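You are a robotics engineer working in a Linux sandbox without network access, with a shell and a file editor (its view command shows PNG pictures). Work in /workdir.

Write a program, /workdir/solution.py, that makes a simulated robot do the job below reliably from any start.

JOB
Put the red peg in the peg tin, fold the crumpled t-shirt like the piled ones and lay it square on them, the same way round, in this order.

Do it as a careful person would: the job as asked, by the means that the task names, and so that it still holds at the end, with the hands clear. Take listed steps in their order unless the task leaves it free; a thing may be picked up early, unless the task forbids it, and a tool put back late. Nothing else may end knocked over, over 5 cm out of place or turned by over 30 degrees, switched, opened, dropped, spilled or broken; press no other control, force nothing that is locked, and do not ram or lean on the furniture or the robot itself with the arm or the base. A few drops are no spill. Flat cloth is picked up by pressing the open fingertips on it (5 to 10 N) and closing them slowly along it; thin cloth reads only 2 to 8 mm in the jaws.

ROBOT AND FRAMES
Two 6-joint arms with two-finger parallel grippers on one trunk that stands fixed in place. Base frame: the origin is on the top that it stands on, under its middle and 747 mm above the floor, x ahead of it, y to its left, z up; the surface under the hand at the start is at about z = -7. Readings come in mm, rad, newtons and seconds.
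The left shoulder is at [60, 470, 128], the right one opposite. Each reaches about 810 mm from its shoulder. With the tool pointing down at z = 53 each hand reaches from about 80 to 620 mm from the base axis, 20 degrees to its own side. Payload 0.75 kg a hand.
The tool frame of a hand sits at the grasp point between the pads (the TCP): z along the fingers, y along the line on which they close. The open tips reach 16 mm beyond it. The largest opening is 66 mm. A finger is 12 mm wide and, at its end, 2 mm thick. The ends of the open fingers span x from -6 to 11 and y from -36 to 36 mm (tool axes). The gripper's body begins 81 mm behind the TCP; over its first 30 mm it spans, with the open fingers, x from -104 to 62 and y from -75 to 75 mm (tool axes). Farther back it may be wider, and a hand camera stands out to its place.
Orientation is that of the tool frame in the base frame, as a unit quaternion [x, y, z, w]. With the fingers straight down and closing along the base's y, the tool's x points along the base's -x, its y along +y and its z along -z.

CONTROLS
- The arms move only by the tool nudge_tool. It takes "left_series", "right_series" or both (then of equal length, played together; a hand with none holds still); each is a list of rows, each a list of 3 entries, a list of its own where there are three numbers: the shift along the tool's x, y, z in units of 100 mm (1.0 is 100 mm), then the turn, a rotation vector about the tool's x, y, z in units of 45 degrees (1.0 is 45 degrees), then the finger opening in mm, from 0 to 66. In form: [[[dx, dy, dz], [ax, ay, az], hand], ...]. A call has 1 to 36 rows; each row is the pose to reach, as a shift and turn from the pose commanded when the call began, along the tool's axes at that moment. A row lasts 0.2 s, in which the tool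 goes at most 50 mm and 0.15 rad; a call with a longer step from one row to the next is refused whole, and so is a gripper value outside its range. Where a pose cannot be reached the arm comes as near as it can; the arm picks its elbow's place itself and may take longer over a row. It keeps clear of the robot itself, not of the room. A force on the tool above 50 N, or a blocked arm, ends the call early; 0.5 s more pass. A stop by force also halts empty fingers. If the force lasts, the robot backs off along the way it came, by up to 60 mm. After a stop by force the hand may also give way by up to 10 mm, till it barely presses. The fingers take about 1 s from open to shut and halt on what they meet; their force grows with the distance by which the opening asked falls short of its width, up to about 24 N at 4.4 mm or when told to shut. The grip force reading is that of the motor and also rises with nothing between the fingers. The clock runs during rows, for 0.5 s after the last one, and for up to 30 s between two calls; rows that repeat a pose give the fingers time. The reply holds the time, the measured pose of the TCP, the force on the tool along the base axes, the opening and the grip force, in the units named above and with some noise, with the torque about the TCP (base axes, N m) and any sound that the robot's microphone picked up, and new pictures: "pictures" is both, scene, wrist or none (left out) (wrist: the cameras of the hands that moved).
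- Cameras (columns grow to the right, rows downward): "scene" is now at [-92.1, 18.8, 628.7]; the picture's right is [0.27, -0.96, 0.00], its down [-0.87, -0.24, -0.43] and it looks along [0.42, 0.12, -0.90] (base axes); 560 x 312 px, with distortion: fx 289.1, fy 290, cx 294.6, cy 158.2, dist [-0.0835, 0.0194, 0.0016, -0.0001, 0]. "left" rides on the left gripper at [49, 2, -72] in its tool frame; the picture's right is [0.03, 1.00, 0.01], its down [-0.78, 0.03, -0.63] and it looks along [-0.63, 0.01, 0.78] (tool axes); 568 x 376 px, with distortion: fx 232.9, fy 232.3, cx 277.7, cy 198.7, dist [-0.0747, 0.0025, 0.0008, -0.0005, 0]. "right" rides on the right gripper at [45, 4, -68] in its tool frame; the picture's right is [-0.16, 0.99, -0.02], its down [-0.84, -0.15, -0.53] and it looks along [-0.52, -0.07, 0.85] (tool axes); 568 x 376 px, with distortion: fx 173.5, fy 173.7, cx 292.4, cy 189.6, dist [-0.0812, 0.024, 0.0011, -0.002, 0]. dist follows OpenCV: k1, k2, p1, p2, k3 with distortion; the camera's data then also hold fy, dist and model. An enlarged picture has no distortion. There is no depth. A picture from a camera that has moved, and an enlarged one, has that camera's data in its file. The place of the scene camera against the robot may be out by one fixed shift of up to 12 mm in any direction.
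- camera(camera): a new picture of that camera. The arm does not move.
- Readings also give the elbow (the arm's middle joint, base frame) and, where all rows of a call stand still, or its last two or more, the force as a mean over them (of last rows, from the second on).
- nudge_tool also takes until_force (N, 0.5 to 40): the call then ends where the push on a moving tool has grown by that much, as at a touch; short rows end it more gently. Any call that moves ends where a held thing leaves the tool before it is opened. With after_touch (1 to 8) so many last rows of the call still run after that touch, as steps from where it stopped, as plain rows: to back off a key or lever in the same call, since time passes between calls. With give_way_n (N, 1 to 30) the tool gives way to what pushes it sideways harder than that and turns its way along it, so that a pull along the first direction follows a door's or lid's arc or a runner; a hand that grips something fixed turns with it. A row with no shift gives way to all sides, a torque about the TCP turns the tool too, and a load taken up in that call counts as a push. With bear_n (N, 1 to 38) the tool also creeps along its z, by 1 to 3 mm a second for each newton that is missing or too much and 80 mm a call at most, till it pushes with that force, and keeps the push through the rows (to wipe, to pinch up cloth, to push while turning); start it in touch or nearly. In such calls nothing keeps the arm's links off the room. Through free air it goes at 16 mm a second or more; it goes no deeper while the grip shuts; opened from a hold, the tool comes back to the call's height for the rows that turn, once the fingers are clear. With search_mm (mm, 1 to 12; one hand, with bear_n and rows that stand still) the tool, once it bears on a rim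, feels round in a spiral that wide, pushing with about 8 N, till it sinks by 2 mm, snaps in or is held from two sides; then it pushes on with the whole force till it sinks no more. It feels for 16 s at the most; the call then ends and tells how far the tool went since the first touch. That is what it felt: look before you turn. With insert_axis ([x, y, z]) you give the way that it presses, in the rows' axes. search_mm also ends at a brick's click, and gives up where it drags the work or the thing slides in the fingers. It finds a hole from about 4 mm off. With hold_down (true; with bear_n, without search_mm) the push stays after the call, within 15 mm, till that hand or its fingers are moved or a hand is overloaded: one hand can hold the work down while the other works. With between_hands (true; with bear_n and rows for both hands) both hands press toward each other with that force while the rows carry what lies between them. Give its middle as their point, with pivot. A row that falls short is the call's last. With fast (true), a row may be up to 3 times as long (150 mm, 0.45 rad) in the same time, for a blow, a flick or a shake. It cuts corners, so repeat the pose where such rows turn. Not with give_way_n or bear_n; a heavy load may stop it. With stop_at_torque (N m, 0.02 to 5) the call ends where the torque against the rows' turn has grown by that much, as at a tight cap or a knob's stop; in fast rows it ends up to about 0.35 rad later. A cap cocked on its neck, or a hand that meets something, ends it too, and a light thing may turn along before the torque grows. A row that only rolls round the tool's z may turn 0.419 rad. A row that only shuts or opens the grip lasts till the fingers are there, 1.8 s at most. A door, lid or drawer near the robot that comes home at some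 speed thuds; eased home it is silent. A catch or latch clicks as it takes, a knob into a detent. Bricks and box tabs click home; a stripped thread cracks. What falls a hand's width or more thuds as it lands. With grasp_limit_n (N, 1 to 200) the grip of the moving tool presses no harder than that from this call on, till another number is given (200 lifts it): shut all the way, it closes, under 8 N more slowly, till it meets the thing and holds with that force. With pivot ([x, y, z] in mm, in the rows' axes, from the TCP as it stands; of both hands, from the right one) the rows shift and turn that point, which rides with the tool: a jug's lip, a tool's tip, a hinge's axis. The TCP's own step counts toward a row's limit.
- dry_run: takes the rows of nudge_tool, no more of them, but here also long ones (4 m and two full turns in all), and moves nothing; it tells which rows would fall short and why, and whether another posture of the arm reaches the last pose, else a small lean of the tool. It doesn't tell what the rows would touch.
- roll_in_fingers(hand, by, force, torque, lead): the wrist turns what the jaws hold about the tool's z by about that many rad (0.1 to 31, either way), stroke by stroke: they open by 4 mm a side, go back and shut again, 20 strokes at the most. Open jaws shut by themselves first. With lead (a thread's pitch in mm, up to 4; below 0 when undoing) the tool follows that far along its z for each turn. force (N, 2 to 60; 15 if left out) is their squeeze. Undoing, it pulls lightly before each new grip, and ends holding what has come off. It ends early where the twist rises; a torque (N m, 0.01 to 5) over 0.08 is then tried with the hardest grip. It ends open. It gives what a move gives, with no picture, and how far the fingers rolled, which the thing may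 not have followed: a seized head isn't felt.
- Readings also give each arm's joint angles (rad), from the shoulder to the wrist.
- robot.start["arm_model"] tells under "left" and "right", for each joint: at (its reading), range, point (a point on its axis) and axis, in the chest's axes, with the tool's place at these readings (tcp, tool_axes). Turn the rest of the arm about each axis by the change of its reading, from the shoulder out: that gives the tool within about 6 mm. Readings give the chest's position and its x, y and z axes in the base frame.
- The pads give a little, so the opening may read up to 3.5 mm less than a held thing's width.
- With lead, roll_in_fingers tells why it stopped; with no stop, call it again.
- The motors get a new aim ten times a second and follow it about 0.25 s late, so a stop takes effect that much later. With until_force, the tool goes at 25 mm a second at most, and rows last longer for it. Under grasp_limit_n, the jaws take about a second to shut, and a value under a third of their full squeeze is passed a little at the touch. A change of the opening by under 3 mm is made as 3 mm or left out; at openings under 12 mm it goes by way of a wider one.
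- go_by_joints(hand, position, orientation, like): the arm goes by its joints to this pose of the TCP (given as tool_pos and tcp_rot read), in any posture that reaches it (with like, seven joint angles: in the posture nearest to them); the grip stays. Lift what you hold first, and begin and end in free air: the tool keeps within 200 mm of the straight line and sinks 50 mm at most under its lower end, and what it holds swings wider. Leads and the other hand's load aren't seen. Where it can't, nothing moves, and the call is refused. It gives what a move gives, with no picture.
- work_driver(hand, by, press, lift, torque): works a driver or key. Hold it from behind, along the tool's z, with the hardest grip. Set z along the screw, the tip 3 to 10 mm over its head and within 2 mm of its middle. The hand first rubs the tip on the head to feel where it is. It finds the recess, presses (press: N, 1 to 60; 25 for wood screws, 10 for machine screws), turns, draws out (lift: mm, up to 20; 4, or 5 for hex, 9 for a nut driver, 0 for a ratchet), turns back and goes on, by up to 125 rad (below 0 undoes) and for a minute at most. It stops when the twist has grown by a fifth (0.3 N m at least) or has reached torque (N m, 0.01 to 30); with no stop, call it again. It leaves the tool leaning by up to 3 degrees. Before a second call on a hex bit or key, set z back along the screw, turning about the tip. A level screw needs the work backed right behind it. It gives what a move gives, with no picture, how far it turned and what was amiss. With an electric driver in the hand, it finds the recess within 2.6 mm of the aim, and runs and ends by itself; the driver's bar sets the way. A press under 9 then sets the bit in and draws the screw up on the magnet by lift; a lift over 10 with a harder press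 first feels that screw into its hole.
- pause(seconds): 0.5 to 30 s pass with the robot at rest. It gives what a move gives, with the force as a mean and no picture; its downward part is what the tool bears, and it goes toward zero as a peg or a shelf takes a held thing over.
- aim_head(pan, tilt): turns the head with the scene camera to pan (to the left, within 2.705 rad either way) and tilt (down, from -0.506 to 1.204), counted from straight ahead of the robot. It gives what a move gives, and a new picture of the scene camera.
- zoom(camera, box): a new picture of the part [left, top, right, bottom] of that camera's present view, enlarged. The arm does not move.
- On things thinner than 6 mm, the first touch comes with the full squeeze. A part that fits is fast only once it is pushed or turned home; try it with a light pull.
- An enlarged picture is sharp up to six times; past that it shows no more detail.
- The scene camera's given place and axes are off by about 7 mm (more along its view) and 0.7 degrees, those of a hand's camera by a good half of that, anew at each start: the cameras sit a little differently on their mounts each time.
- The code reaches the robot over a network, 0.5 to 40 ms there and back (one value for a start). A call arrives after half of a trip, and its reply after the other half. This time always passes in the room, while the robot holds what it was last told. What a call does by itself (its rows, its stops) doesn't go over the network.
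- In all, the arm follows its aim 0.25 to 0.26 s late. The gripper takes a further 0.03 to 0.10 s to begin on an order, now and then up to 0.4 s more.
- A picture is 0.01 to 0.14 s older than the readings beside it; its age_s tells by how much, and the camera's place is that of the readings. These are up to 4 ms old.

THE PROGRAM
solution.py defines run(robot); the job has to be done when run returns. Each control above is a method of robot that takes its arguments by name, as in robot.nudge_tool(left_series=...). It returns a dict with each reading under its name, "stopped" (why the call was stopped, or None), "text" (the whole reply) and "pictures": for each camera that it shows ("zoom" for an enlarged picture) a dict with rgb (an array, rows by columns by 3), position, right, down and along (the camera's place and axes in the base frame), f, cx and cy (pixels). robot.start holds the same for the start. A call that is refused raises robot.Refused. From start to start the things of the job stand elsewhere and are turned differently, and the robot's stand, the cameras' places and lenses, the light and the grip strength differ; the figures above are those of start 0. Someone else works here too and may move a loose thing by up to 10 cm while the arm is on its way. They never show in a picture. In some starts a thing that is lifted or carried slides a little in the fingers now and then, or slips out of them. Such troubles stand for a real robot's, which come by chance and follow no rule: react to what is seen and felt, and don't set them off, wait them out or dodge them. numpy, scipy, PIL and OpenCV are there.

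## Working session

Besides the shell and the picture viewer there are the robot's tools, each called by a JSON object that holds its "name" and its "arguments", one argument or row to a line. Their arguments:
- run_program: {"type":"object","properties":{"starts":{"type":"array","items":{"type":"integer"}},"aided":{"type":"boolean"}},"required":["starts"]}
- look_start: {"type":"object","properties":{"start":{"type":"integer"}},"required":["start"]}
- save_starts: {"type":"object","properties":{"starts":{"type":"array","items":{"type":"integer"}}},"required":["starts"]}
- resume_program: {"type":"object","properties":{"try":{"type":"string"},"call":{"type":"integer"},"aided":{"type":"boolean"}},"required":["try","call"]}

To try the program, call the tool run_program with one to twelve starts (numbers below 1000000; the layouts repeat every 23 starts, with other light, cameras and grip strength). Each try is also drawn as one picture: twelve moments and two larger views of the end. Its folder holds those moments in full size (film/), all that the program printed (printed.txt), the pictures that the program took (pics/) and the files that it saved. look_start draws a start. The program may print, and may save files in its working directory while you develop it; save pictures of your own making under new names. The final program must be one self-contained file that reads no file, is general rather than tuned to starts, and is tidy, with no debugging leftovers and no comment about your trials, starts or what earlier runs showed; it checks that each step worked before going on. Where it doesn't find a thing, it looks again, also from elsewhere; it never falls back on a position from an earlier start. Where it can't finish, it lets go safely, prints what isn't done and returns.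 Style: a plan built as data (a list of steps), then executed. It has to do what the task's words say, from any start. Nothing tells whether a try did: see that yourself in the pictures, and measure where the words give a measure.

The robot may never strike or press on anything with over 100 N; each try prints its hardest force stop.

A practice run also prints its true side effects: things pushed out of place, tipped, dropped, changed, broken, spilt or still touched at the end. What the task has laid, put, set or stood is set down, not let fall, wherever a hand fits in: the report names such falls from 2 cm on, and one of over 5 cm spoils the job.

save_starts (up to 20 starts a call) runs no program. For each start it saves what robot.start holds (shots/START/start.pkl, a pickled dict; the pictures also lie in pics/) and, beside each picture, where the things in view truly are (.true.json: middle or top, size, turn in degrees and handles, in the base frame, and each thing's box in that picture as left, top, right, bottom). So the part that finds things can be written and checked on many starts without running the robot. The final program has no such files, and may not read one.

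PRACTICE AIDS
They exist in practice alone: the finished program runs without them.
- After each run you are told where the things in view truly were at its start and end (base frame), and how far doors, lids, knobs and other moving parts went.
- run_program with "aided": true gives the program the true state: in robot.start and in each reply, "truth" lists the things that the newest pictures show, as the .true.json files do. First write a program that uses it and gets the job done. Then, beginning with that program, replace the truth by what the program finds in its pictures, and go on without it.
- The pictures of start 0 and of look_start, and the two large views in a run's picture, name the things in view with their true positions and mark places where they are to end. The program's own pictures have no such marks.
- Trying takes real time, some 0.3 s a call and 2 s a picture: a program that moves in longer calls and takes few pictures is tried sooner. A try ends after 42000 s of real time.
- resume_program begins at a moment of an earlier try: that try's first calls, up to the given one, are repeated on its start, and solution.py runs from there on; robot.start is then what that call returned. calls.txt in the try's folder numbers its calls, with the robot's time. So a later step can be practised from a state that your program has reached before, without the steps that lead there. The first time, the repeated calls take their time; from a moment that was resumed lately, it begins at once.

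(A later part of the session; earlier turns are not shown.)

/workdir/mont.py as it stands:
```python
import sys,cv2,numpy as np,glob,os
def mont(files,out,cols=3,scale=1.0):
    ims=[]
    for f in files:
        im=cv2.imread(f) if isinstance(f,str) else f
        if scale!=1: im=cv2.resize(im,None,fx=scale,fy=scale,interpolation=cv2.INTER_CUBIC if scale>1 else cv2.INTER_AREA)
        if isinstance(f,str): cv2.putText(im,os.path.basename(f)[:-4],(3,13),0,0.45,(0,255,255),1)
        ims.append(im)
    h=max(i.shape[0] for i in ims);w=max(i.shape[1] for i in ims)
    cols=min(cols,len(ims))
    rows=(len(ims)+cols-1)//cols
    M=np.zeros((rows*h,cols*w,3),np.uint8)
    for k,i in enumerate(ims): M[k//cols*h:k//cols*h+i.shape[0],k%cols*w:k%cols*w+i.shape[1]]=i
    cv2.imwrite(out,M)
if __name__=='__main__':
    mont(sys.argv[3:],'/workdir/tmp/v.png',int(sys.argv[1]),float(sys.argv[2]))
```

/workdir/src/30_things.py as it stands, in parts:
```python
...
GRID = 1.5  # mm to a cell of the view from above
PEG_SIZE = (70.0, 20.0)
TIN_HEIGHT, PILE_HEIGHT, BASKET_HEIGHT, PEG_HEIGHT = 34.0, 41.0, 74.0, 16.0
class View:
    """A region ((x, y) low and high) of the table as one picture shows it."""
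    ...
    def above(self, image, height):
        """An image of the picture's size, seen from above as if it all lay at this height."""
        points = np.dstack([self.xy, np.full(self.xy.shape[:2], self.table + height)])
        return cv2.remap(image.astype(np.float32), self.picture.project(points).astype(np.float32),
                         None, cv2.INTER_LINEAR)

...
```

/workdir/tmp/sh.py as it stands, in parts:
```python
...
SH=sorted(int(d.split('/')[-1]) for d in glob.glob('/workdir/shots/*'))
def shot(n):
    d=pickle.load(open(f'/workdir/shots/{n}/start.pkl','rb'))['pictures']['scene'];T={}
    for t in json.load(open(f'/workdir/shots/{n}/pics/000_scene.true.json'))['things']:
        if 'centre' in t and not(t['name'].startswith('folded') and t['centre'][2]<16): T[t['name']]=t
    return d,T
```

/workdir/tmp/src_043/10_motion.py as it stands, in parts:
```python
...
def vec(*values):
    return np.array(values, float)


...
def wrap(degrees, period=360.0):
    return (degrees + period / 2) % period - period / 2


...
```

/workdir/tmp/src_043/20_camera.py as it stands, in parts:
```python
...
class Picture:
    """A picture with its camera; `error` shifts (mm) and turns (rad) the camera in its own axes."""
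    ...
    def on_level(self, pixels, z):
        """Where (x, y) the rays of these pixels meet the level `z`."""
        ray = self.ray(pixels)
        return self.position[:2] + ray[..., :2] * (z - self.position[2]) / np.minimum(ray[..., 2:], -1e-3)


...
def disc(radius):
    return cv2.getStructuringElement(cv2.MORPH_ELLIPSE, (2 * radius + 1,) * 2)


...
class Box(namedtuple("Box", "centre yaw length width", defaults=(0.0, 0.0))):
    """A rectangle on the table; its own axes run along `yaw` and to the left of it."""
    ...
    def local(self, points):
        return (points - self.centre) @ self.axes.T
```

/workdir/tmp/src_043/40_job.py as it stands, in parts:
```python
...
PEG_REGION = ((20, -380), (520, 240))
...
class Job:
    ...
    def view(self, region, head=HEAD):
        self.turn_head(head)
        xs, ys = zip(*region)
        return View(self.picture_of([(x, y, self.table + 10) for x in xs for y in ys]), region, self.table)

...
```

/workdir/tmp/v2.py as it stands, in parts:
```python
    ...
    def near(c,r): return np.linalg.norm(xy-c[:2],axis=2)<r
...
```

```bash
cd /workdir; cat src/50_spread.py src/60_fold.py; cat dev/dbg.py dev/f3.py mk.sh
```

```text
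# ---------------------------------------------------------------- steps: spreading the shirt

HALF_LENGTH, HALF_BODY, HALF_SPAN = 222.0, 155.0, 235.0  # of the spread shirt
WORK_REGION = ((30, -220), (615, 420))


def see_shirt(job, *heights, region=WORK_REGION):
    view = job.view(region)
    outlines = loose_cloth(view, job.pile, *heights)
    top(view, traceback.extract_stack()[-2].name, lines=outlines)  # DEV
    if not outlines:
        raise Trouble("cannot see the shirt")
    return outlines


def survey(job):
    """Find the things that the shirt has to keep clear of."""
    job.pile = job.seek("the pile", find_pile, TABLE)
    job.pile = find_pile(job.view(around(job.pile.centre, 165))) or job.pile
    job.tin = job.seek("the peg tin", find_tin, PEG_REGION)


def clear_frame(job, wish, shifts, yaws, places, widths, way=(0, 1)):
    """The frame near `wish` in which cloth of these half widths at these places keeps off other things."""
    things = [(job.tin.outline, 3.0), (job.pile.outline, 2.0)] + [(job.basket, 1.0)] * (job.basket is not None)
    border = [(u, side * np.interp(u, places, widths))
              for u in range(places[0], places[-1], 12) for side in (-1, -0.5, 0, 1)]

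    def cost(frame):
        points = [frame.point(*uv) for uv in border]
        overlap = sum(weight * max(0, *(depth_in(thing, p) + 10 for p in points)) for thing, weight in things)
        return overlap + 0.8 * abs(frame.yaw - wish.yaw) + 0.25 * np.linalg.norm(frame.centre - wish.centre)

    return min((Box(wish.centre + shift * vec(*way), wish.yaw + yaw) for shift in shifts for yaw in yaws), key=cost)


def level_grip(job, hand, xy, yaw, opening, wish=0):
    """A pose whose fingertips close level with the table, across `yaw`, leaning about as wished."""
    for lean in sorted(range(-44, 45, 4), key=lambda lean: abs(lean - wish)):
        if all(job.arms.reaches(hand, job.above(xy, z), pointing(yaw, lean)) for z in (-5, 70)):
            return Way(job.above(xy, 0), pointing(yaw, lean), opening)
    return Way(job.above(xy, 0), job.arms.leaning(hand, job.above(xy, 70)).rot, opening)


def both_hands(job, half, path):
    """Ways for two hands that stay `half` either side of the shirt's axis, through (u, height, least lean, yaw)."""
    return {h: [job.arms.leaning(h, job.above(job.shirt.point(u, SIDE[h] * half), z), yaw, lean)
                for u, z, lean, yaw in path] for h in HANDS}


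def take_sleeves(job):
    """Lift the heap by the tip that sticks out most; the opposite sleeve then trails on the table."""
    arms = job.arms
    heap = see_shirt(job, 8, region=TABLE)[0]
    middle = heap.mean(0)
    tip = max(tips_of(heap), key=lambda t: np.linalg.norm(t.point - middle) + 20 * t.outward @ unit((350, 0) - middle))
    job.pinch({"left": level_grip(job, "left", tip.point - 25 * tip.outward, heading(tip.outward), 40)})
    job.carry({"left": [arms.leaning("left", job.above(tip.point + (20, 20), 150), heading(tip.outward)),
                        arms.leaning("left", (300, 120, 362), -30, 30), arms.leaning("left", (400, 100, 510), 0, 50),
                        arms.leaning("left", (415, 100, 455), 0, 50), arms.leaning("left", (500, 110, 319), 0, 45)]})
    tips = [t for t in tips_of(see_shirt(job, 8, region=((200, -80), (560, 300)))[0], 60) if t.point[0] < 470]
    tip = max(tips, key=lambda t: t.point @ direction(155))
    spot = tip.point - 24 * tip.outward
    log('tips', tips, spot)  # DEV
    job.pinch({"right": level_grip(job, "right", spot, np.clip(heading(-tip.outward), 20, 90), 40)})


def lay_by_sleeves(job):
    """Stretch the shirt between its sleeves and draw it onto the table, so that its hem lies flat."""
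    job.shirt = clear_frame(job, Box(vec(200, 70), 0), range(-40, 120, 5), (0, 4, 8, 12),
                            (-50, 40, 55, 300), (HALF_SPAN, HALF_SPAN, HALF_BODY + 10, HALF_BODY + 10))
    job.carry(both_hands(job, 200, [(340, 364, 45, None), (272, 270, 30, None), (150, 132, 10, None),
                                    (68, 54, 0, None), (0, 44, 0, None)]))
    job.arms.grip(HANDS, 40)
    job.park()


def lay_by_hem(job):
    """Lift the shirt by the corners of its hem and lay it out flat on its other face, collar ahead."""
    arms, frame = job.arms, job.shirt
    shape = Shape(see_shirt(job, 3)[:1], frame)
    corners = {h: frame.point(*vec(*shape.corner(h)) * (1, SIDE[h])) for h in HANDS}
    hem = corners["left"] - corners["right"]
    log('hem', corners, np.linalg.norm(hem))  # DEV
    if not 270 < np.linalg.norm(hem) < 350:
        raise Trouble("the hem does not lie open")
    yaw = heading(hem) - 90
    inset, bite = 22, 42
    job.pinch({h: level_grip(job, h, Box(corners[h], yaw).point(-24, -SIDE[h] * inset), yaw, bite) for h in HANDS}, (2.6, 2.6))
    half = HALF_BODY + 4 - inset - bite / 2
    job.carry(both_hands(job, half, [(210, 250, 10, frame.yaw), (110, 478, 55, frame.yaw)]))
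    job.shirt = clear_frame(job, Box(vec(345, 95), 0), range(-50, 70, 5), (-4, 0, 4),
                            (-215, 25, 45, 130, 200), (HALF_BODY + 10, HALF_BODY + 10, 210, 220, 110))
    a = job.shirt.yaw
    far = min(190, 190 - 0.9 * (job.shirt.point(190, 0)[1] - 130))
    log('lane', job.shirt, far)  # DEV
    job.carry(both_hands(job, half, [(far - 12, 470, 60, a)]), speed=150)
    top(job.view(WORK_REGION), 'hemhang')  # DEV
    job.carry(both_hands(job, half, [(far, 428, 60, a), (far - 40, 395, 50, a), (-12, 212, 10, a),
                                     (-160, 62, 0, a), (-218, V.get('hemz', 10), 0, a)]))
    arms.grip(HANDS, 22)
    arms.move({h: Way(arms.aim[h].tip + at(SIDE[h] * 22 * job.shirt.axes[1], 4)) for h in HANDS})
    job.park()


# ---------------------------------------------------------------- steps: folding

STIFF = 18.0  # how far pinched cloth stands out of the jaws before it hangs
PRINT_TO_FOLD, PRINT_TO_COLLAR = 93.0, 133.0


def see_face(job, height):
    """Outline of the shirt that lies face up, and the middle of its print."""
    view = job.view(WORK_REGION)
    outlines = loose_cloth(view, job.pile, height)[:1]
    chest = find_print(view, outlines[0], height + 4) if outlines else None
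    top(view, traceback.extract_stack()[-2].name, lines=outlines)  # DEV
    if chest is None:
        raise Trouble("the shirt does not lie face up")
    return outlines, chest


def crease_hold(job, hand, point, yaw, lean, roll=0.0, stiff=STIFF):
    """A pose that holds a crease along `yaw` and lets the cloth hang from `point`; None if out of reach.

    The hand rolls about the crease, and gives up some of its lean along it, as little as reach and trunk allow.
    """
    tilts = [(l, r) for l in range(-40, 41, 8) for r in range(-100, 101, 5)]
    for l, r in sorted(tilts, key=lambda t: 5 * (t[0] - lean) ** 2 + (t[1] - roll) ** 2):
        rot = Rotation.from_rotvec(np.radians(r) * at(direction(yaw), 0)) * pointing(yaw, l)
        tip = point - stiff * (UP + rot.apply(UP)) * (1, 1, 0.3)
        if job.arms.reaches(hand, tip, rot) and trunk_gap(tip, rot) > 14:
            return Way(tip, rot)
    return None


def nearest_hold(job, hand, point, *how):
    """A crease hold at `point`, or as little nearer to the shoulder as it takes."""
    back = unit(at(job.arms.shoulder[hand] - point, 0))
    for short in range(0, 70, 5):
        way = crease_hold(job, hand, point + short * back, *how)
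        if way:
            if short: log('short', hand, short)  # DEV
            return way
    raise Trouble(f"the {hand} hand cannot reach {np.round(point)}")


def fold_in_half(job):
    """Lift the shirt by its waist and lay it down so that the lower half trails under the upper."""
    arms, bite, half = job.arms, V.get('wbite', 46), V.get('whalf', 128)
    outlines, chest = see_face(job, 3)
    flat = Box(chest, job.shirt.yaw)
    for _ in range(2):
        shape = Shape(outlines, flat)
        hips = flat.point(-170, (shape.side("left", -230, -110) - shape.side("right", -230, -110)) / 2)
        flat = Box(chest, heading(chest - hips))
    shape = Shape(outlines, flat)
    middle = (shape.side("left", -130, -80) - shape.side("right", -130, -80)) / 2
    flat = flat._replace(centre=flat.point(-PRINT_TO_FOLD - 8, np.clip(middle, -15, 15)))
    job.shirt = flat  # DEV
    profile(job, Shape(outlines, flat))  # DEV
    job.pinch({h: level_grip(job, h, flat.point(0, SIDE[h] * half), flat.yaw - SIDE[h] * 90, bite, 8) for h in HANDS}, (2.6, 2.6))

    job.shirt = goal = clear_frame(job, Box(vec(225, 35), 50), range(0, 31, 5), (0, 3),
                                   (-5, 20, 120, 220), (HALF_BODY + 5, 200, HALF_SPAN, HALF_BODY), (-1, 1))
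    run_up = V.get('run', 265)
    between = Box((flat.centre + goal.point(run_up, 0)) / 2, (flat.yaw + goal.yaw) / 2)

    def ways(path):
        return {h: [nearest_hold(job, h, job.above(frame.point(u, SIDE[h] * half), z), frame.yaw - SIDE[h] * 90, 8)
                    for frame, u, z in path] for h in HANDS}

    job.carry(ways([(flat, 0, 120), (flat, 0, 250), (between, 0, 262), (goal, run_up + 4, 250)]), speed=170)
    top(job.view(WORK_REGION), 'halfhang')  # DEV
    job.carry(ways([(goal, run_up, 212), (goal, run_up - 75, 175), (goal, 120, 98), (goal, 60, 38), (goal, bite / 2 - 4, 10)]), speed=150)
    arms.grip(HANDS, 20)
    arms.move({h: Way(arms.aim[h].tip + at(-22 * goal.axes[0], 14)) for h in HANDS}, speed=100)
    job.park()


def lay_on_pile(job):
    """Lift the halved shirt along its left crease and drape it on the pile, both sides trailing under."""
    arms, bite, crease = job.arms, V.get('bite', 50), V.get('crease', 102)
    job.pile = find_pile(job.view(around(job.pile.centre, 165))) or job.seek("the pile", find_pile, TABLE)
    pile = job.pile._replace(yaw=wrap(job.pile.yaw, 180))
    pile = pile._replace(centre=pile.point(4, 0))
    outlines, chest = see_face(job, 6)
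    shape = Shape(outlines, Box(chest, job.shirt.yaw))
    slope = (shape.end(-1, -115, -55) - shape.end(-1, 55, 115)) / 170
    shirt = Box(chest, job.shirt.yaw + np.degrees(slope))
    fold = Shape(outlines, shirt).end(-1, 60, 115)
    shirt = Box(shirt.point((fold + PRINT_TO_COLLAR) / 2, -2), shirt.yaw, PRINT_TO_COLLAR - fold)
    places = {"left": shirt.length / 2 - V.get('back', 66), "right": 20 - shirt.length / 2}
    leans = {"left": -24, "right": 24}
    log('places', places, shirt)  # DEV
    job.pinch({h: level_grip(job, h, shirt.point(places[h], crease), shirt.yaw, bite, leans[h]) for h in HANDS}, (4.2, 3.3))

    def ways(path, stiff=STIFF):
        return {h: [nearest_hold(job, h, job.above(frame.point(places[h], v), PILE_HEIGHT + z), frame.yaw, leans[h],
                                 rolls[i], stiff) for frame, v, z, *rolls in path] for i, h in enumerate(HANDS)}

    job.carry(ways([(shirt, 70, 90, 0, 0), (shirt, 30, 290, -20, 0), (Box(vec(265, -60), 35), 0, 345, -50, 0),
                    (Box(vec(210, pile.centre[1]), 5), 30, 350, -60, 0), (pile, 20, 345, -60, 0)]), speed=170)
    for k, side in enumerate(V.get('sides', (-48,))):
        if k: job.carry(ways([(pile, 40, 110, -45, 0), (pile, 0, 230, -60, 0), (pile, 20, 345, -60, 0)]), speed=170)  # DEV
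        top(job.view(around(pile.centre, 190)), 'over', 45, lines=[pile.outline])  # DEV
        job.carry(ways([(pile, side + 60, 300, -60, 0), (pile, side, 235, -60, 0), (pile, side - 22, 185, -60, 0)]), speed=120)
        top(job.view(around(pile.centre, 190)), 'down', 45, lines=[pile.outline])  # DEV
        job.carry(ways([(pile, side - 22, 160, -60, 0), (pile, -52, 138, -55, 0), (pile, -28, 120, -50, 0), (pile, 2, 94, -45, -10), (pile, 36, 65, -45, -20)]), speed=120)
        job.carry(ways([(pile, V.get('end', 75), V.get('low', 26), -45, -35)], 0), speed=100)
        log('side', side)  # DEV
        top(job.view(around(pile.centre, 190)), 'laid', 60, lines=[pile.outline])  # DEV
    arms.grip(HANDS, 20)
    job.guide(ways([(pile, V.get('end', 75) + 18, V.get('low', 26) + 24, -45, -30), (pile, 80, 90, -45, 0), (pile, 30, 140, -50, 0)], 0), speed=100)
    arms.move({"left": arms.leaning("left", (330, 60, 190)), "right": arms.leaning("right", (200, -200, 190))})
    job.park()
    top(job.view(around(pile.centre, 190)), 'final', 60, lines=[pile.outline])  # DEV

import os,time,pickle,glob,traceback
np.set_printoptions(precision=1,suppress=True,linewidth=200)
T0=time.time();LOG=open('log.txt','w');TRUTH={};NCALL=[0];REC=[];JOB=[None];NS=[0]
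START=int(os.getcwd().split('start')[-1].split('_')[0])
def log(*a): print(*a,file=LOG,flush=True)
class Spy:
    def __init__(s,r):
        s.r=r;s.Refused=r.Refused;s.start=r.start;s.note(r.start)
    def note(s,r):
        for t in r.get('truth',[]):
            if 'centre' in t: TRUTH[t['name']+('2' if t['name'].startswith('folded') and t['centre'][2]<16 else '')]=t
    def __getattr__(s,n):
        def f(**k):
            r=getattr(s.r,n)(**k);NCALL[0]+=1;s.note(r);J=JOB[0]
            if n in('nudge_tool','go_by_joints') and J:
                hs=[h for h in HANDS if h+'_series' in k or k.get('hand')==h];old=J.arms.reading;J.arms.reading=r
                ex=[l[:110] for l in r['text'].split('\n') if not l.startswith(('left_','right_','chest','head','t:','left joints','right joints','stops so'))]
                st=[f.name for f in traceback.extract_stack()[:-1] if f.name not in('play','move','<module>','run','go','_run_code','_run_module_code','run_path','_run_module_as_main')]
                log(f"#{NCALL[0]} t={r['t']}",'>'.join(st[-2:]),*[f"{h[0]}{J.arms.tip(h).round().astype(int)} o{r[h+'_opening']} F{np.round(r[h+'_contact_force']).astype(int)}" for h in hs],ex or '');J.arms.reading=old
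            return r
        return f
def shirt(): return TRUTH.get('green t-shirt')
def tshirt(msg=''):
    t=shirt()
    if t: log('   shirt',msg,np.array(t['own_corners']+[t['neck']]).astype(int).tolist(),t['lies_open'],t['top_z'])
def keep(name,obj):
    NS[0]+=1;pickle.dump((obj,dict(TRUTH),state(JOB[0])),open(f'k_{NS[0]:02d}_{name}.pkl','wb'))
def top(v,name,z=3,lines=(),pts=()):
    im=v.above(v.picture.rgb[:,:,::-1],z).astype('uint8');px=lambda q:np.round((np.asarray(q)[...,:2]-v.low)/GRID).astype('int32')[...,::-1]
    for a in range(-100,700,100):
        for c in range(-400,500,100): cv2.circle(im,px(vec(a,c)).tolist(),2 if a==300 or c==0 else 1,(255,255,0),-1)
    t=shirt()
    for q in (t['own_corners']+[t['neck']] if t else ()): cv2.circle(im,px(q).tolist(),2,(0,0,255),-1)
    for l in lines: cv2.polylines(im,[px(l)],True,(0,255,255),1)
    for q in pts: cv2.circle(im,px(q).tolist(),3,(255,0,255),1)
    keep(name,(v.picture.data,(v.low,v.xy[-1,-1]+1)));cv2.imwrite(f'top_{NS[0]:02d}_{name}.png',im[::-1,::-1]);tshirt(name)
def state(J):
    A=J.arms
    return ({k:(('Box',tuple(v)) if isinstance(v,Box) else v) for k,v in J.__dict__.items() if k not in('robot','arms')},{h:tuple(w) for h,w in A.aim.items()},A.offset,{k:v for k,v in A.reading.items() if k not in('pictures','truth')},NCALL[0])
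def mark(J,name):
    J.arms.reading=J.robot.pause(seconds=0.5);r=J.arms.reading
    pickle.dump(state(J),open('/workdir/aims/s%d_%.0f_%d.pkl'%(START,r['t']*10,time.time()*1000),'wb'));log(f'== {name}: resume at call {NCALL[0]} t={r["t"]} real={time.time()-T0:.0f}')
def begin(robot):
    robot=Spy(robot);r=robot.start
    if 'arm_model' not in r: r['arm_model']=pickle.load(open('/workdir/shots/0/start.pkl','rb'))['arm_model']
    J=JOB[0]=Job(robot)
    for f in sorted(glob.glob('/workdir/aims/s%d_*'%START),key=os.path.getmtime) if r['t']>0 else ():
        d,aim,off,q,n=pickle.load(open(f,'rb'))
        if abs(q['t']-r['t'])<0.35 and all(np.abs(np.array(q[h+'_tool_pos'])-r[h+'_tool_pos']).max()<1.5 for h in HANDS):
            J.__dict__.update({k:(Box(*v[1]) if isinstance(v,tuple) and len(v)==2 and isinstance(v[0],str) else v) for k,v in d.items()});J.arms.aim={h:Way(*w) for h,w in aim.items()};J.arms.offset=off;NCALL[0]=n;log('restored',n)
    return J
def go(J,*steps):
    for s in steps:
        for i in range(3):
            try: s(J);break
            except Trouble as e:
                print('TROUBLE',s.__name__,e);log('TROUBLE',s.__name__,e);mark(J,'trouble')
                if i==2 or max(J.arms.tip(h)[2] for h in HANDS)>40: return False
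                J.arms.grip(HANDS,30);J.park()
        mark(J,s.__name__)
    return True
V={}
def profile(job,shape):
    r=lambda x:int(round(x)) if np.isfinite(x) else -1
    us=range(int(shape.points[:,0].min()),int(shape.points[:,0].max())-15,30)
    log('   prof',np.round(job.shirt.centre),round(job.shirt.yaw,1),*[h[0]+str([r(shape.side(h,u,u+30)) for u in us]) for h in HANDS],*[str([r(shape.end(w,v-15,v+15)) for v in (130,90,53,0,-53,-90,-130)]) for w in (1,-1)])
def inspect(J):
    A=J.arms;P=J.pile._replace(yaw=wrap(J.pile.yaw,180));ims=[]
    for h,xy in (('left',P.point(60,200)),):
        xy[0]=max(xy[0],175);b=heading(P.centre-xy)
        A.move({h:[Way(at(xy+(60,60),190),pointing(b+150,10,b),66),Way(J.above(xy,45),pointing(b+160,40,b))]})
        im=J.robot.zoom(camera=h,box=[110,0,458,230])['pictures']['zoom']['rgb'];ims.append(cv2.resize(im[:,:,::-1],(420,278),interpolation=cv2.INTER_AREA))
        A.move({h:[Way(at(xy+(60,60),190),pointing(b+120,10,b))]});J.park([h])
    NS[0]+=1;cv2.imwrite(f'top_{NS[0]:02d}_side.png',np.hstack(ims))
def tilts(J):
    A=J.arms
    for h,xy,yaw,lean in (('right',(446,-5),22,20),('right',(440,-5),80,8),('left',(335,280),63,-20),('left',(350,270),-80,8)):
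        out=[]
        A.move({h:Way(J.above(xy,150),pointing(yaw,lean),66)})
        for r in (-7,-3,3,7):
            J.hover({h:Way(J.above(xy,0),pointing(yaw,lean)*Rotation.from_euler('x',r,degrees=True),66)},10,15);A.bear(h,rows=14)
            out.append((np.degrees(np.arcsin(A.rot(h).as_matrix()[2,1])),A.tip(h)[2]-J.table))
        log('TILT',h,yaw,np.round(out,2).tolist());J.park([h])
P=[dict(),dict(force=9,rows=11),dict(force=7,rows=9,two=1),dict(force=7,rows=9,slow=1)]
S=[230+6,230+16,230+1,230+0,230+3,230+7,230+8,230+10,230+11,230+14,230+15,230+17]
def run(robot):
    i=S.index(START);V.update(P[i%4],sides=((-40,),(-48,),(-56,))[i%3],hemz=(10,45)[i//2%2]);log(V)
    J=begin(robot);go(J,calibrate,stow_peg,tilts,survey,take_sleeves,lay_by_sleeves,lay_by_hem,fold_in_half,lay_on_pile)
cat src/[0-8]*.py dev/dbg.py dev/$1.py > solution.py; python3 -m py_compile solution.py
```

```bash
cd /workdir; cat tmp/base.py tmp/sh.py tmp/t9.py; cat ev.py; cat st.py; ls runs/043_start246 runs/043_start246/pics | head -80
```

```text
import sys,glob,pickle,os,json
sys.path[:0]=['/workdir']
import mont
for f in sorted(glob.glob('/workdir/src/*.py')): exec(compile(open(f).read(),f,'exec'))
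np.set_printoptions(precision=1,suppress=True,linewidth=200)
def load(f):
    (d,reg),T,st=pickle.load(open(f,'rb'));J=st[0]
    return View(Picture(d,J['camera_error']),reg,J['table']),T,st
exec(open('/workdir/tmp/base.py').read())
SH=sorted(int(d.split('/')[-1]) for d in glob.glob('/workdir/shots/*'))
def shot(n):
    d=pickle.load(open(f'/workdir/shots/{n}/start.pkl','rb'))['pictures']['scene'];T={}
    for t in json.load(open(f'/workdir/shots/{n}/pics/000_scene.true.json'))['things']:
        if 'centre' in t and not(t['name'].startswith('folded') and t['centre'][2]<16): T[t['name']]=t
    return d,T
exec(open('/workdir/tmp/sh.py').read())
import time
R=[];ims=[]
for n in SH:
    d,T=shot(n);p=Picture(d);v=View(p,PEG_REGION,-5)
    if 'red peg' in T:
        t=time.time();g=find_peg(v);b=find_peg.best;dt=time.time()-t;c=vec(*T['red peg']['centre'][:2]);x=T['red peg']['box']
        for ch in (v.red,v.green,v.blue): ch[x[1]-3:x[3]+4,x[0]-3:x[2]+4]=np.median(ch[v.within])
        f=find_peg(v);R.append((n,b*100,find_peg.best*100,np.linalg.norm(g.centre-c) if g else 999,wrap(g.yaw-T['red peg']['yaw'],180) if g else 99))
    v=View(p,TABLE,-5);c=vec(*T['green t-shirt']['centre'][:2]);os_=v.footprints(v.cloth(),8);h=[o for o in os_ if depth_in(o,c)>0]
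    A=area(h[0]) if h else 0;pc=vec(*T['folded green t-shirt']['centre'][:2]) if 'folded green t-shirt' in T else vec(0,-200)
    other=sum(area(o) for o in os_ if depth_in(o,c)<0 and np.linalg.norm(o.mean(0)-pc)>130);tin=find_tin(View(p,PEG_REGION,-5))
    te='peg tin' in T and (not tin or np.linalg.norm(tin.centre-T['peg tin']['centre'][:2])>45)
    if not 30000<A<40000 or other>500 or te:
        im=d['rgb'][:,:,::-1].copy();cv2.polylines(im,patches(v.cloth()),True,(255,0,255));cv2.putText(im,f'{n} {A:.0f} {other:.0f} {te}',(2,20),0,.7,(255,255,0),2);ims.append(cv2.resize(im,(280,156),interpolation=cv2.INTER_AREA))
R=np.array(R);print(dt);print(R[np.argsort(R[:,1]/R[:,2])][:10]);print(R[np.argsort(-abs(R[:,4]))][:5]);print(R[np.argsort(-R[:,3])][:3]);print(len(ims));mont.mont(ims[:40],'tmp/v.png',5)
exec(open('/workdir/tmp/base.py').read())
import re
for run in sys.argv[1:]:
  for d in sorted(glob.glob(f'/workdir/runs/{run}_start*'),key=lambda d:int(re.findall(r'start(\d+)',d)[0])):
    fs=sorted(glob.glob(d+'/k_*_final.pkl'))
    if not fs: continue
    v,T,st=load(fs[-1]);T0=load(sorted(glob.glob(d+'/k_*'))[0])[1]
    if 'green t-shirt' not in T: continue
    s,p,p0=T['green t-shirt'],T['folded green t-shirt'],T0['folded green t-shirt'];B=Box(vec(*p0['centre'][:2]),p0['yaw']+90)
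    c=B.local(np.array(s['corners'])[:,:2]);c=np.array([c[np.argmax(c@k)] for k in((1,1),(1,-1),(-1,-1),(-1,1))]);seen=Box(*st[0]['pile'][1])
    i=lambda a:np.round(a).astype(int).tolist()
    print(d.split('/')[-1],'FL FR RR RL',i(c),'top',round(s['top_z']-p['foot_top_z'][1]),'neck',i(B.local(vec(*s['neck'][:2]))),'hem',i(B.local(np.array(s['own_corners'])[:2,:2])),'pile moved',i(B.local(vec(*p['centre'][:2]))),p['yaw']-p0['yaw'],'seen',i(B.local(seen.centre)),round(wrap(seen.yaw-B.yaw,180)),open(d+'/log.txt').readline().strip())
import sys,glob,cv2,re,os
from mont import mont
run,cols,scale=sys.argv[1],int(sys.argv[2]),float(sys.argv[3]);ims=[]
for pat in sys.argv[4:]:
  name,_,k=pat.partition(':')
  for d in sorted(glob.glob(f'/workdir/runs/{run}_start*'),key=lambda d:int(re.findall(r'start(\d+)',d)[0])):
    fs=sorted(glob.glob(f'{d}/top_*_{name}.png'))
    try: f=fs[int(k or 0)]
    except IndexError: continue
    im=cv2.imread(f);im=cv2.resize(im,None,fx=scale,fy=scale,interpolation=cv2.INTER_CUBIC if scale>1 else cv2.INTER_AREA)
    cv2.putText(im,d.split('start')[-1]+' '+name,(3,14),0,0.5,(0,255,255),1);ims.append(im)
mont(ims,'/workdir/tmp/v.png',cols)
runs/043_start246:
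calls.txt
film
film.png
log.txt
pics
printed.txt
solution.py

runs/043_start246/pics:
000_left.json
000_left.png
000_right.json
000_right.png
000_scene.json
000_scene.png
001_scene.json
001_scene.png
006_zoom.json
006_zoom.png
008_zoom.json
008_zoom.png
010_zoom.json
010_zoom.png
013_zoom.json
013_zoom.png
017_zoom.json
017_zoom.png
019_zoom.json
019_zoom.png
021_zoom.json
021_zoom.png
023_zoom.json
023_zoom.png
026_zoom.json
026_zoom.png
027_zoom.json
027_zoom.png
034_zoom.json
034_zoom.png
035_zoom.json
035_zoom.png
036_zoom.json
036_zoom.png
039_zoom.json
039_zoom.png
041_scene.json
041_scene.png
042_zoom.json
042_zoom.png
044_scene.json
044_scene.png
045_zoom.json
045_zoom.png
```

```bash
cd /workdir; cat mont.py; python3 - <<'E'
exec(open('/workdir/tmp/sh.py').read())
ims=[cv2.imread(f'runs/043_start246/pics/{n}.png') for n in ('034_zoom','036_zoom')]
print([i.shape for i in ims])
for n in (309,310,246,367,301,362):
    d,T=shot(n);x=T['red peg']['box'];c=((x[0]+x[2])//2,(x[1]+x[3])//2)
    im=cv2.getRectSubPix(d['rgb'][:,:,::-1].copy(),(140,78),c);ims.append(cv2.resize(im,ims[0].shape[1::-1],interpolation=cv2.INTER_CUBIC))
mont.mont([cv2.resize(i,(420,234),interpolation=cv2.INTER_AREA) for i in ims],'tmp/v.png',3)
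E
```

```text
import sys,cv2,numpy as np,glob,os
def mont(files,out,cols=3,scale=1.0):
    ims=[]
    for f in files:
        im=cv2.imread(f) if isinstance(f,str) else f
        if scale!=1: im=cv2.resize(im,None,fx=scale,fy=scale,interpolation=cv2.INTER_CUBIC if scale>1 else cv2.INTER_AREA)
        if isinstance(f,str): cv2.putText(im,os.path.basename(f)[:-4],(3,13),0,0.45,(0,255,255),1)
        ims.append(im)
    h=max(i.shape[0] for i in ims);w=max(i.shape[1] for i in ims)
    cols=min(cols,len(ims))
    rows=(len(ims)+cols-1)//cols
    M=np.zeros((rows*h,cols*w,3),np.uint8)
    for k,i in enumerate(ims): M[k//cols*h:k//cols*h+i.shape[0],k%cols*w:k%cols*w+i.shape[1]]=i
    cv2.imwrite(out,M)
if __name__=='__main__':
    mont(sys.argv[3:],'/workdir/tmp/v.png',int(sys.argv[1]),float(sys.argv[2]))
[(312, 560, 3), (312, 560, 3)]
```

View /workdir/tmp/v.png

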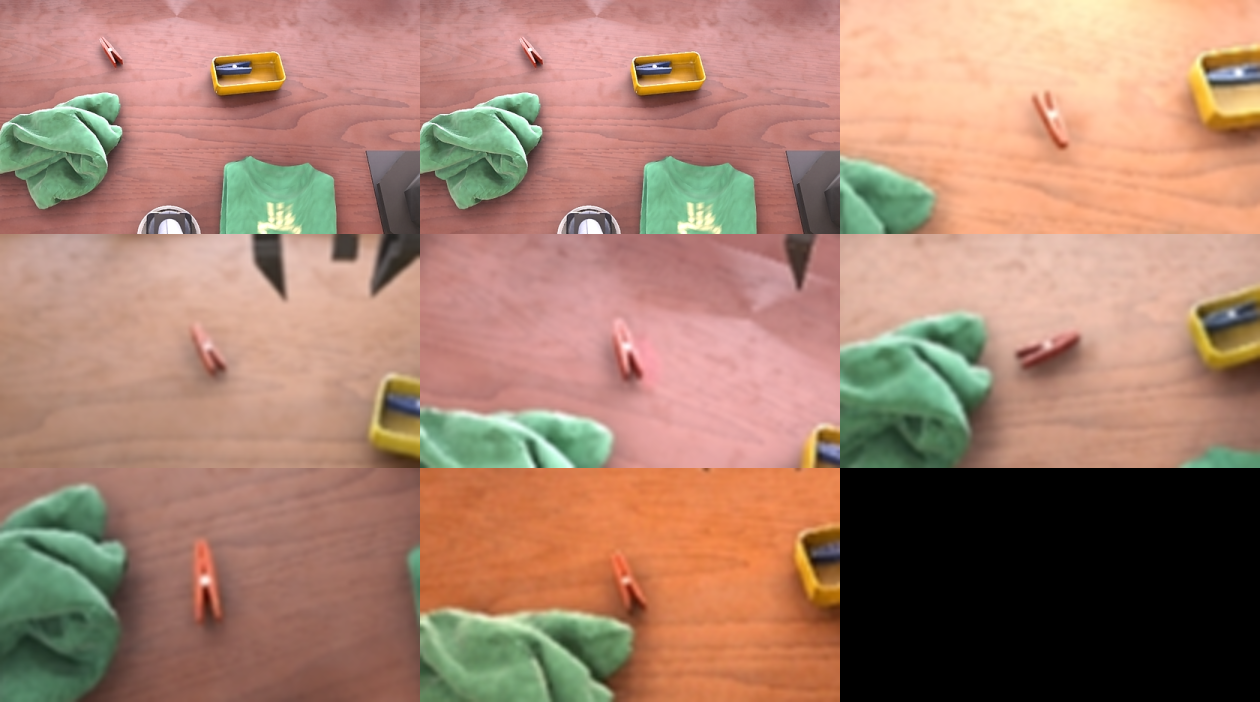

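```bash
cd /workdir; cat > tmp/t10.py <<'E'
exec(open('/workdir/tmp/sh.py').read())
import time
CELLS=np.dstack(np.mgrid[-36:37,-36:37])*GRID
def pegness(view,P):
    colour=view.above(np.dstack([view.red,view.green,view.blue]),0.6*PEG_HEIGHT)
    usual=cv2.medianBlur((colour*45).astype(np.uint8),51)/np.float32(45)
    red,green,blue=cv2.split(colour-usual)
    warm=(colour[...,0]-colour[...,1]>0.08)&(2*green-red-blue<P['y'])
    warm=cv2.erode(warm.astype(np.uint8),disc(P['e']))
    return warm*np.clip(np.maximum(red-green,0)+P['u']*np.maximum(np.abs(green)-P['d'],0),0,P['c'])
def fp(view,P,ex=None):
    m=pegness(view,P);F=[]
    for yaw in range(0,180,10):
        beyond=(np.abs(Box(0,yaw).local(CELLS))-vec(*PEG_SIZE)/2).max(-1)
        inner,ring=np.clip(0.5-beyond/4,0,1),(beyond>P['r0'])&(beyond<P['r1'])
        F.append(cv2.filter2D(m,-1,inner/inner.sum()-P['k']*ring/ring.sum()))
    F=np.array(F);return F.max(0),F.argmax(0)*10
D=[]
for n in SH:
    d,T=shot(n)
    if 'red peg' in T: D.append((n,View(Picture(d),PEG_REGION,-5),T['red peg']))
def test(**kw):
    P=dict(y=0.2,e=0,u=0.5,d=0.05,c=0.4,k=1.3,r0=3,r1=13);P.update(kw);R=[]
    for n,v,t in D:
        F,Y=fp(v,P);x=t['box'];c=v.picture.on_level(vec(x[0]+x[2],x[1]+x[3])/2,5);near=np.linalg.norm(v.xy-c,axis=-1)
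        i=np.unravel_index(np.argmax(F*(near<25)),F.shape);j=np.unravel_index(np.argmax(F*(near>60)),F.shape)
        R.append((n,F[i]*100,F[j]*100,near[i],wrap(Y[i]-t['yaw'],180),*v.xy[j]))
    R=np.array(R);q=R[:,1]/R[:,2];o=np.argsort(q)[:5]
    print(kw,'ratio',[(int(R[i,0]),round(q[i],2)) for i in o],'min true %.1f max false %.1f'%(R[:,1].min(),R[:,2].max()),'pos %.1f yaw %.0f'%(R[:,3].max(),abs(R[:,4]).max()));return R[o]
if __name__=='__main__':
    print(test());test(u=1);test(c=.25);test(k=2);test(e=1);test(k=2,r0=6,r1=20,u=1,c=.3)
E
time python3 tmp/t10.py | sed 's/np.float64//g'
```

```text
{} ratio [(9, (0.52)), (308, (0.55)), (354, (0.62)), (340, (0.66)), (389, (0.7))] min true 12.9 max false 29.8 pos 25.0 yaw 14
[[  9.   12.9  24.8  24.9 -10.   92.  127. ]
 [308.   15.   27.2  10.2 -10.  519.5  20.5]
 [354.   17.1  27.6   8.9 -10.   89.  133. ]
 [340.   15.2  22.8   3.4   4.  320.  -60.5]
 [389.   16.9  24.2   3.4   2.   66.5 226. ]]
{'u': 1} ratio [(308, (0.53)), (9, (0.55)), (354, (0.61)), (382, (0.61)), (348, (0.63))] min true 14.5 max false 29.5 pos 25.0 yaw 76
{'c': 0.25} ratio [(308, (0.6)), (106, (0.61)), (14, (0.61)), (382, (0.61)), (9, (0.64))] min true 10.4 max false 19.1 pos 25.0 yaw 76
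{'k': 2} ratio [(308, (0.33)), (9, (0.35)), (354, (0.52)), (14, (0.54)), (382, (0.55))] min true 7.5 max false 25.5 pos 25.0 yaw 76
{'e': 1} ratio [(9, (0.54)), (308, (0.56)), (354, (0.62)), (340, (0.68)), (389, (0.69))] min true 13.4 max false 30.9 pos 25.0 yaw 14
{'k': 2, 'r0': 6, 'r1': 20, 'u': 1, 'c': 0.3} ratio [(308, (0.45)), (395, (0.6)), (9, (0.62)), (111, (0.64)), (14, (0.65))] min true 10.2 max false 23.6 pos 25.0 yaw 76
real	2m25.851s
user	2m19.651s
sys	0m6.306s
```

```bash
cd /workdir; cat > tmp/t11.py <<'E'
__name__='x'
exec(open('/workdir/tmp/t10.py').read())
def pegness(view,P):
    colour=view.above(np.dstack([view.red,view.green,view.blue]),0.6*PEG_HEIGHT)
    table=np.median(colour,(0,1))
    red,green,blue=cv2.split(colour-table)
    warm=(red-green>-P['w'])&(2*green-red-blue<P['y'])&(red>-1.2)
    warm=cv2.erode(cv2.morphologyEx(warm.astype(np.uint8),cv2.MORPH_CLOSE,disc(P['cl'])),disc(P['e']))>0
    colour[~warm]=table
    usual=cv2.medianBlur((colour*45).astype(np.uint8),41)/np.float32(45)
    red,green,blue=cv2.split(colour-usual)
    return warm*np.clip(np.maximum(red-green,0)+P['u']*np.maximum(np.abs(green)-P['d'],0),0,P['c'])
B=dict(w=0.25,y=0.25,cl=4,e=3)
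R=test(**B);print(R)
ims=[]
for n in list(R[:4,0])+[246,309]:
    v=[x[1] for x in D if x[0]==n][0];P=dict(y=0.2,e=0,u=0.5,d=0.05,c=0.4,k=1.3,r0=3,r1=13);P.update(B)
    ims+=[v.above(v.picture.rgb[:,:,::-1],10).astype('uint8')[::-1,::-1],cv2.cvtColor((pegness(v,P)*630).astype('uint8')[::-1,::-1],cv2.COLOR_GRAY2BGR)]
mont.mont(ims,'tmp/v.png',4,0.75)
E
time python3 tmp/t11.py | sed 's/np.float64//g'
```

```text
{'w': 0.25, 'y': 0.25, 'cl': 4, 'e': 3} ratio [(308, (0.58)), (379, (0.67)), (385, (0.71)), (46, (0.75)), (340, (0.76))] min true 13.8 max false 29.9 pos 23.9 yaw 14
[[ 308.    15.8   27.2   10.2  -10.   519.5   20.5]
 [ 379.    20.1   29.9    3.2   -7.   519.5  -47. ]
 [ 385.    17.4   24.5    5.7   -5.   519.5   43. ]
 [  46.    19.6   26.2    0.9   -2.    30.5 -354.5]
 [ 340.    15.5   20.4    3.4    4.   315.5  -63.5]]
real	0m35.177s
user	0m31.892s
sys	0m2.154s
```

View /workdir/tmp/v.png

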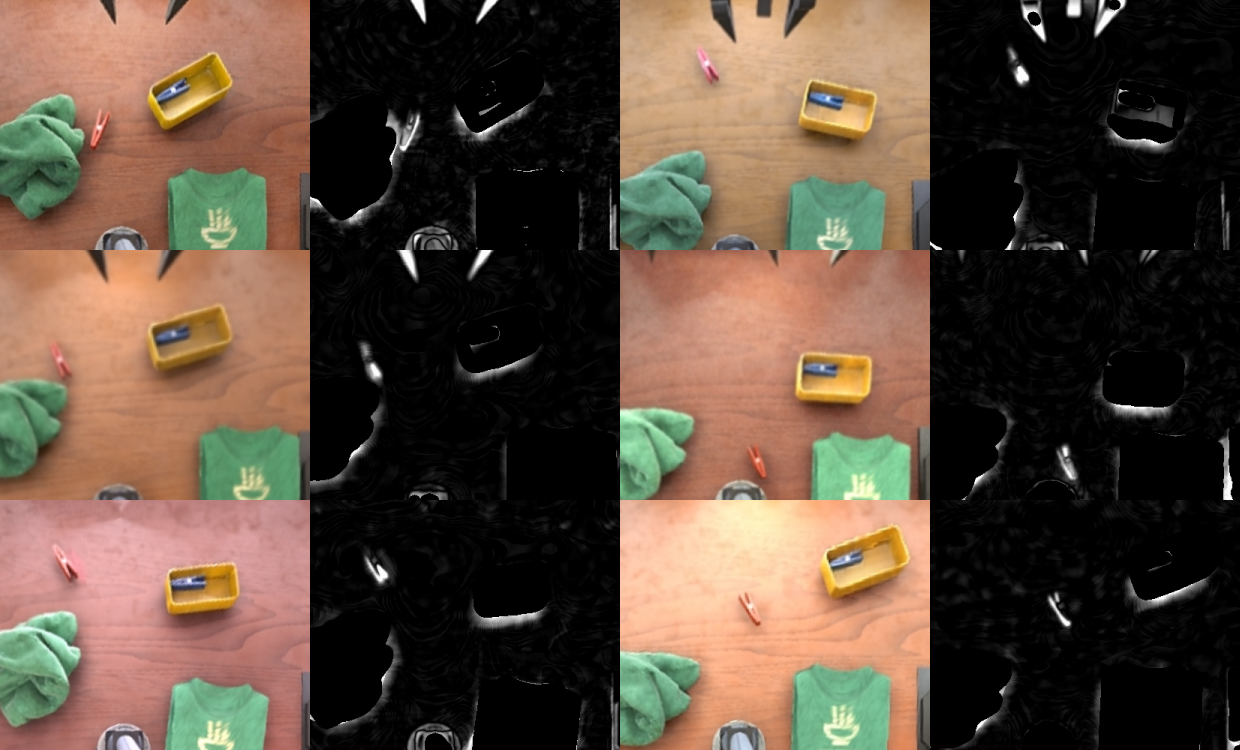

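```bash
cd /workdir; cat > tmp/t11.py <<'E'
__name__='x'
exec(open('/workdir/tmp/t10.py').read().replace("F*(near>60)","F*(near>60)*(v.xy[...,0]<440)*(v.xy[...,1]>-320)"))
print(np.array([t['centre'][:2] for n,v,t in D]).min(0),np.array([t['centre'][:2] for n,v,t in D]).max(0))
def pegness(view,P):
    red,green,blue=(view.above(c-np.median(c[view.within]),0.6*PEG_HEIGHT) for c in (view.red,view.green,view.blue))
    warm=(red-green>-P['w'])&(2*green-red-blue<P['y'])&(red>-1.2)
    warm=cv2.erode(cv2.morphologyEx(warm.astype(np.float32),cv2.MORPH_CLOSE,disc(P['cl'])),disc(P['e']))
    def local(im,s): return im-cv2.GaussianBlur(im*warm,(0,0),s)/(cv2.GaussianBlur(warm,(0,0),s)+1e-3)
    return warm*np.clip(P['a']*np.maximum(local(red-green,20)+P['b']*np.minimum(local(red,20),0),0)+P['u']*np.maximum(np.abs(local(green,P['s']))-P['d'],0),0,P['c'])
B=dict(w=0.25,y=0.25,cl=4,e=3,s=3,u=2,d=.03,a=1,b=0.3)
R=test(**B);print(R)
for k in (dict(u=1),dict(u=3),dict(s=2,u=3),dict(b=.5),dict(e=2)): test(**{**B,**k})
ims=[]
for n in list(R[:4,0])+[246,309]:
    v=[x[1] for x in D if x[0]==n][0];P=dict(y=0.2,e=0,u=0.5,d=0.05,c=0.4,k=1.3,r0=3,r1=13);P.update(B)
    ims+=[v.above(v.picture.rgb[:,:,::-1],10).astype('uint8')[::-1,::-1],cv2.cvtColor((pegness(v,P)*630).astype('uint8')[::-1,::-1],cv2.COLOR_GRAY2BGR)]
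mont.mont(ims,'tmp/v.png',4,0.75)
E
time python3 tmp/t11.py | sed 's/np.float64//g'
```

```text
[ 97. -77.] [401. 118.]
{'w': 0.25, 'y': 0.25, 'cl': 4, 'e': 3, 's': 3, 'u': 2, 'd': 0.03, 'a': 1, 'b': 0.3} ratio [(362, (1.5)), (310, (1.64)), (379, (1.76)), (384, (1.95)), (25, (1.98))] min true 14.7 max false 14.0 pos 9.3 yaw 7
[[ 362.    18.    12.     4.1    5.    21.5  -45.5]
 [ 310.    14.7    9.     5.9    3.   335.  -180.5]
 [ 379.    19.2   10.9    4.2    3.   327.5 -135.5]
 [ 384.    17.     8.7    5.1    7.    20.    11.5]
 [  25.    18.6    9.4    1.7   -3.    20.    29.5]]
{'w': 0.25, 'y': 0.25, 'cl': 4, 'e': 3, 's': 3, 'u': 1, 'd': 0.03, 'a': 1, 'b': 0.3} ratio [(362, (2.36)), (310, (2.75)), (308, (2.75)), (25, (2.94)), (384, (2.95))] min true 11.8 max false 8.9 pos 12.7 yaw 17
{'w': 0.25, 'y': 0.25, 'cl': 4, 'e': 3, 's': 3, 'u': 3, 'd': 0.03, 'a': 1, 'b': 0.3} ratio [(310, (1.34)), (379, (1.43)), (362, (1.44)), (388, (1.61)), (20, (1.7))] min true 16.7 max false 19.0 pos 7.8 yaw 9
{'w': 0.25, 'y': 0.25, 'cl': 4, 'e': 3, 's': 2, 'u': 3, 'd': 0.03, 'a': 1, 'b': 0.3} ratio [(362, (1.51)), (384, (1.78)), (25, (1.87)), (310, (1.91)), (246, (1.95))] min true 12.4 max false 13.6 pos 8.2 yaw 7
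{'w': 0.25, 'y': 0.25, 'cl': 4, 'e': 3, 's': 3, 'u': 2, 'd': 0.03, 'a': 1, 'b': 0.5} ratio [(362, (1.42)), (310, (1.49)), (379, (1.75)), (384, (1.85)), (246, (1.94))] min true 13.4 max false 14.3 pos 11.3 yaw 17
{'w': 0.25, 'y': 0.25, 'cl': 4, 'e': 2, 's': 3, 'u': 2, 'd': 0.03, 'a': 1, 'b': 0.3} ratio [(362, (1.54)), (379, (1.69)), (310, (1.75)), (342, (1.89)), (384, (1.95))] min true 14.7 max false 15.7 pos 9.3 yaw 7
real	2m55.213s
user	2m48.403s
sys	0m5.176s
```

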